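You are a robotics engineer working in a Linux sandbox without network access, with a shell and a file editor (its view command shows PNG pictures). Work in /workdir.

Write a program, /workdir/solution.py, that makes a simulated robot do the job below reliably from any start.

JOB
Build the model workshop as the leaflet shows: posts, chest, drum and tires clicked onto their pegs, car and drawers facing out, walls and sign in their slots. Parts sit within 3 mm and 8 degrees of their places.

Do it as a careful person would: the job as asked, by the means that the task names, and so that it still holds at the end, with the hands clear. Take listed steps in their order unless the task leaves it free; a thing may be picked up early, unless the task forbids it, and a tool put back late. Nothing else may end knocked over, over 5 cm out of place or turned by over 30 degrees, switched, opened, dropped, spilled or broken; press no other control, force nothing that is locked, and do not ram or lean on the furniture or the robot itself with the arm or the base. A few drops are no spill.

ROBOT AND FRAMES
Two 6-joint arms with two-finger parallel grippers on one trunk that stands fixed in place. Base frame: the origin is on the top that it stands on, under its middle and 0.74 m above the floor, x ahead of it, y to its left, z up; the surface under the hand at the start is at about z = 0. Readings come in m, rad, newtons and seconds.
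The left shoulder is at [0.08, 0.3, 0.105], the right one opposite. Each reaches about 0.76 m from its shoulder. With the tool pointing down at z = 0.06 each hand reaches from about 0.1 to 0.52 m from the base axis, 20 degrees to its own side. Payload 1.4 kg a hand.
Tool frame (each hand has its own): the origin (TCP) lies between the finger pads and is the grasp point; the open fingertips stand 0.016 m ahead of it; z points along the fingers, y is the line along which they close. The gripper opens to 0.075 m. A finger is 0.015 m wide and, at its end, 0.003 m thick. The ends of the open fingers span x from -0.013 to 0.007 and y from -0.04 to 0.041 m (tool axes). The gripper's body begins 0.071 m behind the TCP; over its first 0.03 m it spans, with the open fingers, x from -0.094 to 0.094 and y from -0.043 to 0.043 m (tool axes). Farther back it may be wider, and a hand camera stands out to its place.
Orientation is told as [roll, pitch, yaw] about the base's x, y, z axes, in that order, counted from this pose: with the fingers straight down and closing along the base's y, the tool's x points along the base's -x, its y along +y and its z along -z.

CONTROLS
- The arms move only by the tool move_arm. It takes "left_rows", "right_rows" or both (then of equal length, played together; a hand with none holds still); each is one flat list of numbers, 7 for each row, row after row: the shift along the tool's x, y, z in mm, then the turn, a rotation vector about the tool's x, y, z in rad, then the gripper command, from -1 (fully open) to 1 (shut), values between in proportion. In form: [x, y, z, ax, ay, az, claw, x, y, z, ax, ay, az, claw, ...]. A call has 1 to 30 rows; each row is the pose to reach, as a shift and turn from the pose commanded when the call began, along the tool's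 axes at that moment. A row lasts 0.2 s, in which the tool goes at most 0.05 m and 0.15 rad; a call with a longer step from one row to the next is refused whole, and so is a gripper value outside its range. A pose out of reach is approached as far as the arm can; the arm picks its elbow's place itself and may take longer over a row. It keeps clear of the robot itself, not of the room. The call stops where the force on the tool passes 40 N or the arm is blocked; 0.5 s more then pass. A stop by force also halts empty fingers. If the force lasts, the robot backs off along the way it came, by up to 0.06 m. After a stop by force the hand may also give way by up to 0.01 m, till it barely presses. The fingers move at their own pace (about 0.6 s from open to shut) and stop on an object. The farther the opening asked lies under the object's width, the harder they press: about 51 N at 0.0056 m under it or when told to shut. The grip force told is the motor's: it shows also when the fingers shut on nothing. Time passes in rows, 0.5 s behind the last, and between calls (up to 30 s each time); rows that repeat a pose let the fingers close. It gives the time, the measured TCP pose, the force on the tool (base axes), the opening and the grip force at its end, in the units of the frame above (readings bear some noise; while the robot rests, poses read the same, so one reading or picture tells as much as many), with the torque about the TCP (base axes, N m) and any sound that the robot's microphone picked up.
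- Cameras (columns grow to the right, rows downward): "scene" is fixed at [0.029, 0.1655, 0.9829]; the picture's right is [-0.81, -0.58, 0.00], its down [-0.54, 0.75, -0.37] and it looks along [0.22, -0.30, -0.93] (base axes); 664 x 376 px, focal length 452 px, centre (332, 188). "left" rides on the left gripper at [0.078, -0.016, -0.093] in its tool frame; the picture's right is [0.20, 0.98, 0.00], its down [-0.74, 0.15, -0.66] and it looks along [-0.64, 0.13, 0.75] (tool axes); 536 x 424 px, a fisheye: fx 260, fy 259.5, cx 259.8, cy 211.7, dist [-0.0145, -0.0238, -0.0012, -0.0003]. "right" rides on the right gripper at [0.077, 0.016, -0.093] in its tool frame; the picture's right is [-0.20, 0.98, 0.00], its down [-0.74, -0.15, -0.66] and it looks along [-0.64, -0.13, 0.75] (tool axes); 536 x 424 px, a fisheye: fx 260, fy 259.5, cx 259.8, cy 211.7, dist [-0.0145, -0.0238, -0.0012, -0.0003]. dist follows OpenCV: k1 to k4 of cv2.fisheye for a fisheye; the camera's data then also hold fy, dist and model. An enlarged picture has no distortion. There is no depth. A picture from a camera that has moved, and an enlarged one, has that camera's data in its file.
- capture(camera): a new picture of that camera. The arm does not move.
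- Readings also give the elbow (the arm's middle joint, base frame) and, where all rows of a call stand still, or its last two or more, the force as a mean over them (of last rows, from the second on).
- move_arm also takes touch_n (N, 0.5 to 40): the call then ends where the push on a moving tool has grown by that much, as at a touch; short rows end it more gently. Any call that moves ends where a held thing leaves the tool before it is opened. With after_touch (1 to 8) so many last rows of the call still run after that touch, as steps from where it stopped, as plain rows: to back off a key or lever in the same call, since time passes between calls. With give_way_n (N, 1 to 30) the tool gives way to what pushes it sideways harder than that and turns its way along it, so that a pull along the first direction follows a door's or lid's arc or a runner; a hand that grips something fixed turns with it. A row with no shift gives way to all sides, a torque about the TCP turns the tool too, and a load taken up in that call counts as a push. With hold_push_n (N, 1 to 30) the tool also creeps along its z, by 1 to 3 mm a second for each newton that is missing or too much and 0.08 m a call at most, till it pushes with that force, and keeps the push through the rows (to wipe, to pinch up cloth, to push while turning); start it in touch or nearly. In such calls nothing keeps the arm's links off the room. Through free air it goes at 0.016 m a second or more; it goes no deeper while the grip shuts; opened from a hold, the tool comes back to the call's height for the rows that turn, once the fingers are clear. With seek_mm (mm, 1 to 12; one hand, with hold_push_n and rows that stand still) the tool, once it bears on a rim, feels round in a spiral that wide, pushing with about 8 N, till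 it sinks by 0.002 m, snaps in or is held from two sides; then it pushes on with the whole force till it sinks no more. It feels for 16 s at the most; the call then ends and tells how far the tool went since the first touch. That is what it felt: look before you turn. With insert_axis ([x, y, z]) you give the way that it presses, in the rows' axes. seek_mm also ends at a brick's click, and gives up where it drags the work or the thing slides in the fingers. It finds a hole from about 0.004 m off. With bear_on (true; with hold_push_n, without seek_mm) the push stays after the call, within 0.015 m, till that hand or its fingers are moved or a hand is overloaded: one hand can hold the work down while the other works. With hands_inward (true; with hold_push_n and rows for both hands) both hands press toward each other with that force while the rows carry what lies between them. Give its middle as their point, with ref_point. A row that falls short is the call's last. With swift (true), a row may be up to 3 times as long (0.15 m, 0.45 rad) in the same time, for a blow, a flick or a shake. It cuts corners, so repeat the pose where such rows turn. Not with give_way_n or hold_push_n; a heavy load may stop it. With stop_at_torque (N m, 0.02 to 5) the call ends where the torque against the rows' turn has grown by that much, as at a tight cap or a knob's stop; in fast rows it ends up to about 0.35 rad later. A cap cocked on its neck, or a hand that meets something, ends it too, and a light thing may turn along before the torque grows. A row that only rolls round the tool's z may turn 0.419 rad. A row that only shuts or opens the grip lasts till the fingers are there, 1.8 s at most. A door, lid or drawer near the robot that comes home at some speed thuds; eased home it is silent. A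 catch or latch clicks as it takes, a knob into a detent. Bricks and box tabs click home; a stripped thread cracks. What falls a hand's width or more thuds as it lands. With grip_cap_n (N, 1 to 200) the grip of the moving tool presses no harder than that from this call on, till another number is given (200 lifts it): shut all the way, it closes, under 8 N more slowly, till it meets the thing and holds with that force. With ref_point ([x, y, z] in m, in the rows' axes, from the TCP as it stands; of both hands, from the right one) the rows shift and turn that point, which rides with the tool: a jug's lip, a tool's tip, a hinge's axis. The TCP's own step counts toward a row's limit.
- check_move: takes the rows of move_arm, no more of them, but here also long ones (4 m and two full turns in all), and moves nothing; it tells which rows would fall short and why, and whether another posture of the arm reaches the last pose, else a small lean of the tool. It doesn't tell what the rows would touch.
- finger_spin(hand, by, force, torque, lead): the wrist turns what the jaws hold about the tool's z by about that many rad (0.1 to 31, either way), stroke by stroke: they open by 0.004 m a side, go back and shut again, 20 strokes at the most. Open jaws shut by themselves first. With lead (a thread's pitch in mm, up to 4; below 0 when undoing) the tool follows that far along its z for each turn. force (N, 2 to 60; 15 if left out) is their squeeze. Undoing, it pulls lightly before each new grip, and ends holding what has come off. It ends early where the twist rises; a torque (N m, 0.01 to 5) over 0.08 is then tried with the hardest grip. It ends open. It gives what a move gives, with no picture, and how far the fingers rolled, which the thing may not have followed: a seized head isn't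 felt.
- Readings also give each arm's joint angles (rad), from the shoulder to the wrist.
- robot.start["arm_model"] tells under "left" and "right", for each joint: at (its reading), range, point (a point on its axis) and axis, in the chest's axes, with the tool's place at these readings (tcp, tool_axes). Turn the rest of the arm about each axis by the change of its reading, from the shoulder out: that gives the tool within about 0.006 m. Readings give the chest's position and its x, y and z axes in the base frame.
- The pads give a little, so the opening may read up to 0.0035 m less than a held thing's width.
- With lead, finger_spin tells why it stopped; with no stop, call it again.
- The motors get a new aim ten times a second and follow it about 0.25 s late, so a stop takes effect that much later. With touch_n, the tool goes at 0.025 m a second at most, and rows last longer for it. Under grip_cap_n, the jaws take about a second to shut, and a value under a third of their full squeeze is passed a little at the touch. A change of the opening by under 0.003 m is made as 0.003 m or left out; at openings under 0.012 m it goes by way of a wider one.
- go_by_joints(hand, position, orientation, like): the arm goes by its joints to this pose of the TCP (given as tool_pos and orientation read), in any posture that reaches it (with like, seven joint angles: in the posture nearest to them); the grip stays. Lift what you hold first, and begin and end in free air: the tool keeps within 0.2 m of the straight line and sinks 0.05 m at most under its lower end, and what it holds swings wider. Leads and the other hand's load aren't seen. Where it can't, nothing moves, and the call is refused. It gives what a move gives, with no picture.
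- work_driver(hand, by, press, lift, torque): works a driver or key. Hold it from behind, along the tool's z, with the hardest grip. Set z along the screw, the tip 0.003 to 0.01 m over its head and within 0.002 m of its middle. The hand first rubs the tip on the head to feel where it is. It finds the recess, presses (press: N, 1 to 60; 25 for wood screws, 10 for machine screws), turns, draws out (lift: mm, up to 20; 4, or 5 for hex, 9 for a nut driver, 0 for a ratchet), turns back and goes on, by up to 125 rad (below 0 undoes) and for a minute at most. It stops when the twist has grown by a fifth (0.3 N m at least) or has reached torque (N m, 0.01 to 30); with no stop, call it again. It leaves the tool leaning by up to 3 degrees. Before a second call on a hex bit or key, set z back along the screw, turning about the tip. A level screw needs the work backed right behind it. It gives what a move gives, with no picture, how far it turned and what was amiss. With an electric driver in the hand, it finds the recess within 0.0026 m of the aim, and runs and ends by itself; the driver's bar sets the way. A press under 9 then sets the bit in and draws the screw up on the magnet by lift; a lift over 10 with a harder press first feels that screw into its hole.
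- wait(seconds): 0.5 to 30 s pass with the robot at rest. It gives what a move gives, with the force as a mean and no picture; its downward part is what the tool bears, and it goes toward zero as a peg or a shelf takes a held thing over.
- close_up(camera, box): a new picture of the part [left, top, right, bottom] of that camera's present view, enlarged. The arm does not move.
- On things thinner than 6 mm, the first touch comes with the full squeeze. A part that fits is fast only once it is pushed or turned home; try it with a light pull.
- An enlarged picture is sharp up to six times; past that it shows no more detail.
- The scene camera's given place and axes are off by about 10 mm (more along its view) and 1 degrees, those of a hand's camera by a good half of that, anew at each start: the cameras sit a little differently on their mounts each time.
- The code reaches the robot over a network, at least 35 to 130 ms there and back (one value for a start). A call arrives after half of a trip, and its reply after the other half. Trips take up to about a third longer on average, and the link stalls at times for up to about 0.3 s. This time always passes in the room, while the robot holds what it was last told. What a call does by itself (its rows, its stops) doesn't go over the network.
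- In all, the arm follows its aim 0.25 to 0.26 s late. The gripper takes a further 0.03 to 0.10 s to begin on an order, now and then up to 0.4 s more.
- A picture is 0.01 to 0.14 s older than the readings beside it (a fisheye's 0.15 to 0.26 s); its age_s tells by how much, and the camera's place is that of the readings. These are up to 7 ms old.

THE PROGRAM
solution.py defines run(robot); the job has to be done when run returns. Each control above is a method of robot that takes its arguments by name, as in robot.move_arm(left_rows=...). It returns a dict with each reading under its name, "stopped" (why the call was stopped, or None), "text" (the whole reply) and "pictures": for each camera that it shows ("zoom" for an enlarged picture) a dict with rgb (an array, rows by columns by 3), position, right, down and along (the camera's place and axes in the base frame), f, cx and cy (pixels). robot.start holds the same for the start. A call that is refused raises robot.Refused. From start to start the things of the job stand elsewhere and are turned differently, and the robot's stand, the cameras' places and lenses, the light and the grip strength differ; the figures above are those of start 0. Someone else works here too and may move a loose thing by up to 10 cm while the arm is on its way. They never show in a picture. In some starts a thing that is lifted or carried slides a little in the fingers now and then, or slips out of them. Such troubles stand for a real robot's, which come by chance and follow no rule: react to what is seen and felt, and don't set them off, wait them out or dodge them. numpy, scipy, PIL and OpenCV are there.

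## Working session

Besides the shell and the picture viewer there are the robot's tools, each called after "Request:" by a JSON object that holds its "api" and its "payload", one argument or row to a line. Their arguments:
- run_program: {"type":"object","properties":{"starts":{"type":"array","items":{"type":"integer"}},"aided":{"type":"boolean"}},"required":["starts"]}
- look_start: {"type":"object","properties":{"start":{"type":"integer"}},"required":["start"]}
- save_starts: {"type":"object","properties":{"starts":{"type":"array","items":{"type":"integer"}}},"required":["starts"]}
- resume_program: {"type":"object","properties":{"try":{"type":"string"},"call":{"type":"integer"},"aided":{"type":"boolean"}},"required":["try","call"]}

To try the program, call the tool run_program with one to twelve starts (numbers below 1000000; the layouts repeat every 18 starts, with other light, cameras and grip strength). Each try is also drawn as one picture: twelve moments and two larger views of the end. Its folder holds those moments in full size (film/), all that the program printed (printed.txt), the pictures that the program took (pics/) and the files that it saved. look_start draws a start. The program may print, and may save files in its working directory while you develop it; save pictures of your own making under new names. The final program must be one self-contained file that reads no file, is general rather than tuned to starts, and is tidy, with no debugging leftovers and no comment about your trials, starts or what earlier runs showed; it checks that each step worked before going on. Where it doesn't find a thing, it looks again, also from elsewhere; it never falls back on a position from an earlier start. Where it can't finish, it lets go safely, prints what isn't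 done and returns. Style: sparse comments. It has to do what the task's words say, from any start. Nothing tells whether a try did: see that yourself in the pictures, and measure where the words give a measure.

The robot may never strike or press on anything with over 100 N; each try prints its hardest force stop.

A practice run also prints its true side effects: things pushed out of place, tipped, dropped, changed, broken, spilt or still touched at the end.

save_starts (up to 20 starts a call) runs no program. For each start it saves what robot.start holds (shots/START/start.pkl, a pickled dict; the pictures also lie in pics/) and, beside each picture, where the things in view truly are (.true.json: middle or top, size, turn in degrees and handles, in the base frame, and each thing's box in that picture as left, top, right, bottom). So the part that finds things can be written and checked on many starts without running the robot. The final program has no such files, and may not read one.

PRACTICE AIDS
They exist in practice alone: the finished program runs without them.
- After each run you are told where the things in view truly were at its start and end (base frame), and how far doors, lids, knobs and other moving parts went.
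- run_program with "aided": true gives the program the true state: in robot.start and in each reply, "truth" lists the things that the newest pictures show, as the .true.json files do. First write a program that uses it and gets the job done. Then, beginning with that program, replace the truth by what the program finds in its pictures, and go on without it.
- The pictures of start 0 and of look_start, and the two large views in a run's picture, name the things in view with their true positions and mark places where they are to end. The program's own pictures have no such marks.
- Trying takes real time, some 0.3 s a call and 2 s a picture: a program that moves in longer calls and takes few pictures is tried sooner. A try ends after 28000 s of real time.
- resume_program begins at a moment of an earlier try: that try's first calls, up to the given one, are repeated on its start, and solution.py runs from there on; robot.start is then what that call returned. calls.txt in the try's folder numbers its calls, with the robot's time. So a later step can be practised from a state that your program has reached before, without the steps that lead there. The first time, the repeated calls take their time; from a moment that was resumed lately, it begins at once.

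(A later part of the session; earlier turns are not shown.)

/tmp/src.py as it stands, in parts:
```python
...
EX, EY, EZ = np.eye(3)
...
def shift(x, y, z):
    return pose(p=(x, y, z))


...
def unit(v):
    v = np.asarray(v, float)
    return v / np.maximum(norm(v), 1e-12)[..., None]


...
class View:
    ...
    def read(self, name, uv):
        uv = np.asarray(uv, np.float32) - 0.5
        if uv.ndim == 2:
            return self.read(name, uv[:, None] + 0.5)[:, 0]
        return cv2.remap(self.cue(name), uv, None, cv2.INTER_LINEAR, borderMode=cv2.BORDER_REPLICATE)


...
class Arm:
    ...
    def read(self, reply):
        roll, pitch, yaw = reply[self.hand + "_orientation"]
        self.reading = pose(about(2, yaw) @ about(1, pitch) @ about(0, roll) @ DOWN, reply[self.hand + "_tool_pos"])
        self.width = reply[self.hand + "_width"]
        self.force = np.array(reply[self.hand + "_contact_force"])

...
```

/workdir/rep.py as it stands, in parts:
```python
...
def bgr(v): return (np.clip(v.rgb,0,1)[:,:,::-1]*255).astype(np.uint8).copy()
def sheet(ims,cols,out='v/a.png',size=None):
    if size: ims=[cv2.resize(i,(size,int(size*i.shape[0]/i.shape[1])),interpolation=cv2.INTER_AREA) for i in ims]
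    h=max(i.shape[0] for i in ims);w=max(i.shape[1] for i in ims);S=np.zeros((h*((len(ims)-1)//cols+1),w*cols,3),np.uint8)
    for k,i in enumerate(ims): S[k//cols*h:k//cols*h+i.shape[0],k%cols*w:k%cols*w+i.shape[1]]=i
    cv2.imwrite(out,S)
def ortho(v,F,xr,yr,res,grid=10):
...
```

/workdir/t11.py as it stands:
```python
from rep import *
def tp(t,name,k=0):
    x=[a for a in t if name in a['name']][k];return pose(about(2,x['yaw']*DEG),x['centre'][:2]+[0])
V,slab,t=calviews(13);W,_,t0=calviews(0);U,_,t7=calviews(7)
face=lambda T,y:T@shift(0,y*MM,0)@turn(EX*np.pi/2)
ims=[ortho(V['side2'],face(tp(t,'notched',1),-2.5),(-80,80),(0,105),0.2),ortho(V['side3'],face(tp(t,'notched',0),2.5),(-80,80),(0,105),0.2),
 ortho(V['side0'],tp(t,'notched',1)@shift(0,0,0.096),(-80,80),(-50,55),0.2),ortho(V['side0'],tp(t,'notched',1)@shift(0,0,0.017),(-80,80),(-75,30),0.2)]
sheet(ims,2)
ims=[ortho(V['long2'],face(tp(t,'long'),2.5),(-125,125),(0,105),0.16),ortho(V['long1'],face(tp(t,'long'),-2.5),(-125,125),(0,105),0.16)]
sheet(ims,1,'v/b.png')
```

View /workdir/v/a.png

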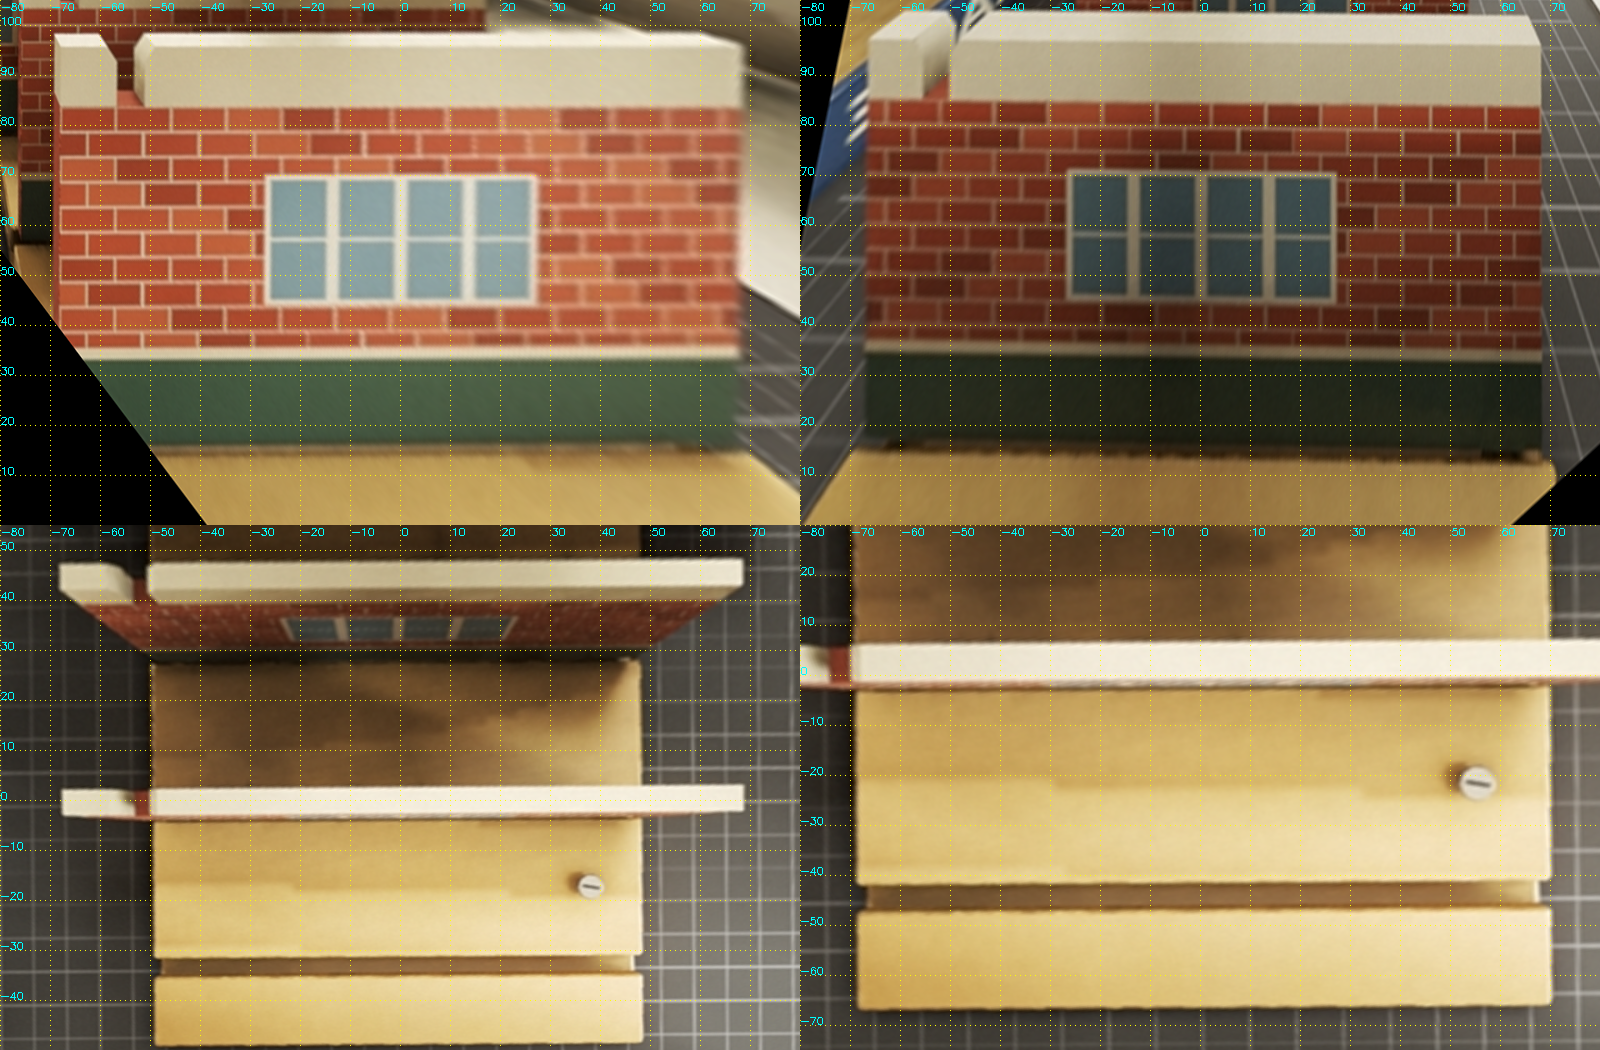

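View /workdir/v/b.png

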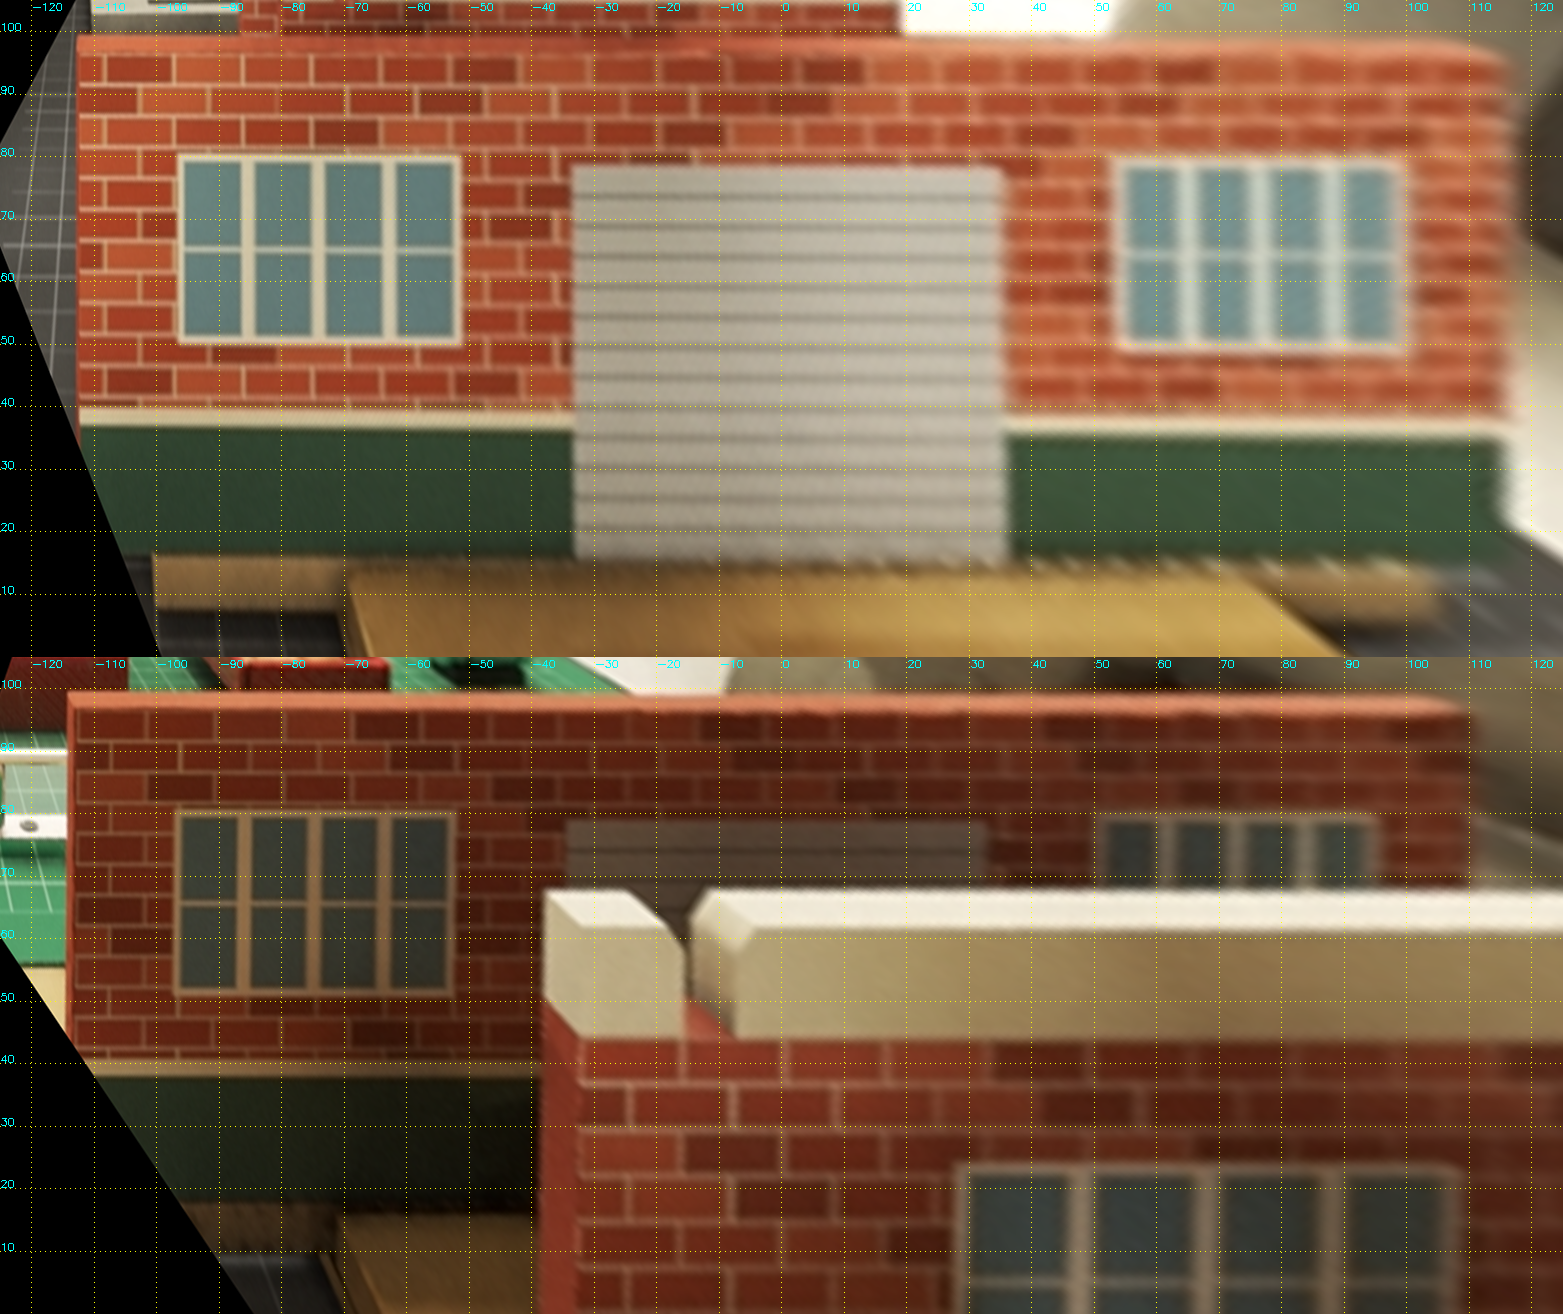

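```bash
cd /workdir && cat > t12.py <<'E'
exec(open('t11.py').read().split('ims=')[0])
def best(Vs,pre,P,axis):
    return max((v for n,v in Vs.items() if n.startswith(pre)),key=lambda v:unit(v.eye-P)@axis)
S=tp(t0,'sign');S7=tp(t7,'sign')
ims=[ortho(best(W,'sign',S[:3,3],-S[:3,1]),face(S,-2.5),(-130,130),(-5,50),0.165),ortho(best(U,'sign',S7[:3,3],-S7[:3,1]),face(S7,-2.5),(-130,130),(-5,50),0.165),ortho(best(W,'sign',S[:3,3],EZ),S@shift(0,0,0.035),(-130,130),(-25,30),0.165),ortho(best(U,'sign',S7[:3,3],EZ),S7@shift(0,0,0.035),(-130,130),(-25,30),0.165)]
sheet(ims,1)
D=tp(t,'deck');C=tp(t,'coupe');C7=tp(t7,'coupe');C0=tp(t0,'coupe')
ims=[ortho(best(V,'deck',D[:3,3],EZ),D@shift(0,0,0.017),(-65,65),(-65,65),0.165),ortho(best(V,'deck',D[:3,3],EZ),D@shift(0,0,0.008),(-65,65),(-65,65),0.165)]
sheet(ims,2,'v/b.png')
sheet([bgr(X[f'{n}{k}']) for X,n in ((V,'deck'),(U,'deck'),(V,'coupe'),(W,'coupe')) for k in range(1,5)],4,'v/c.png',400)
E
python3 t12.py
```

```text
(no output)
```

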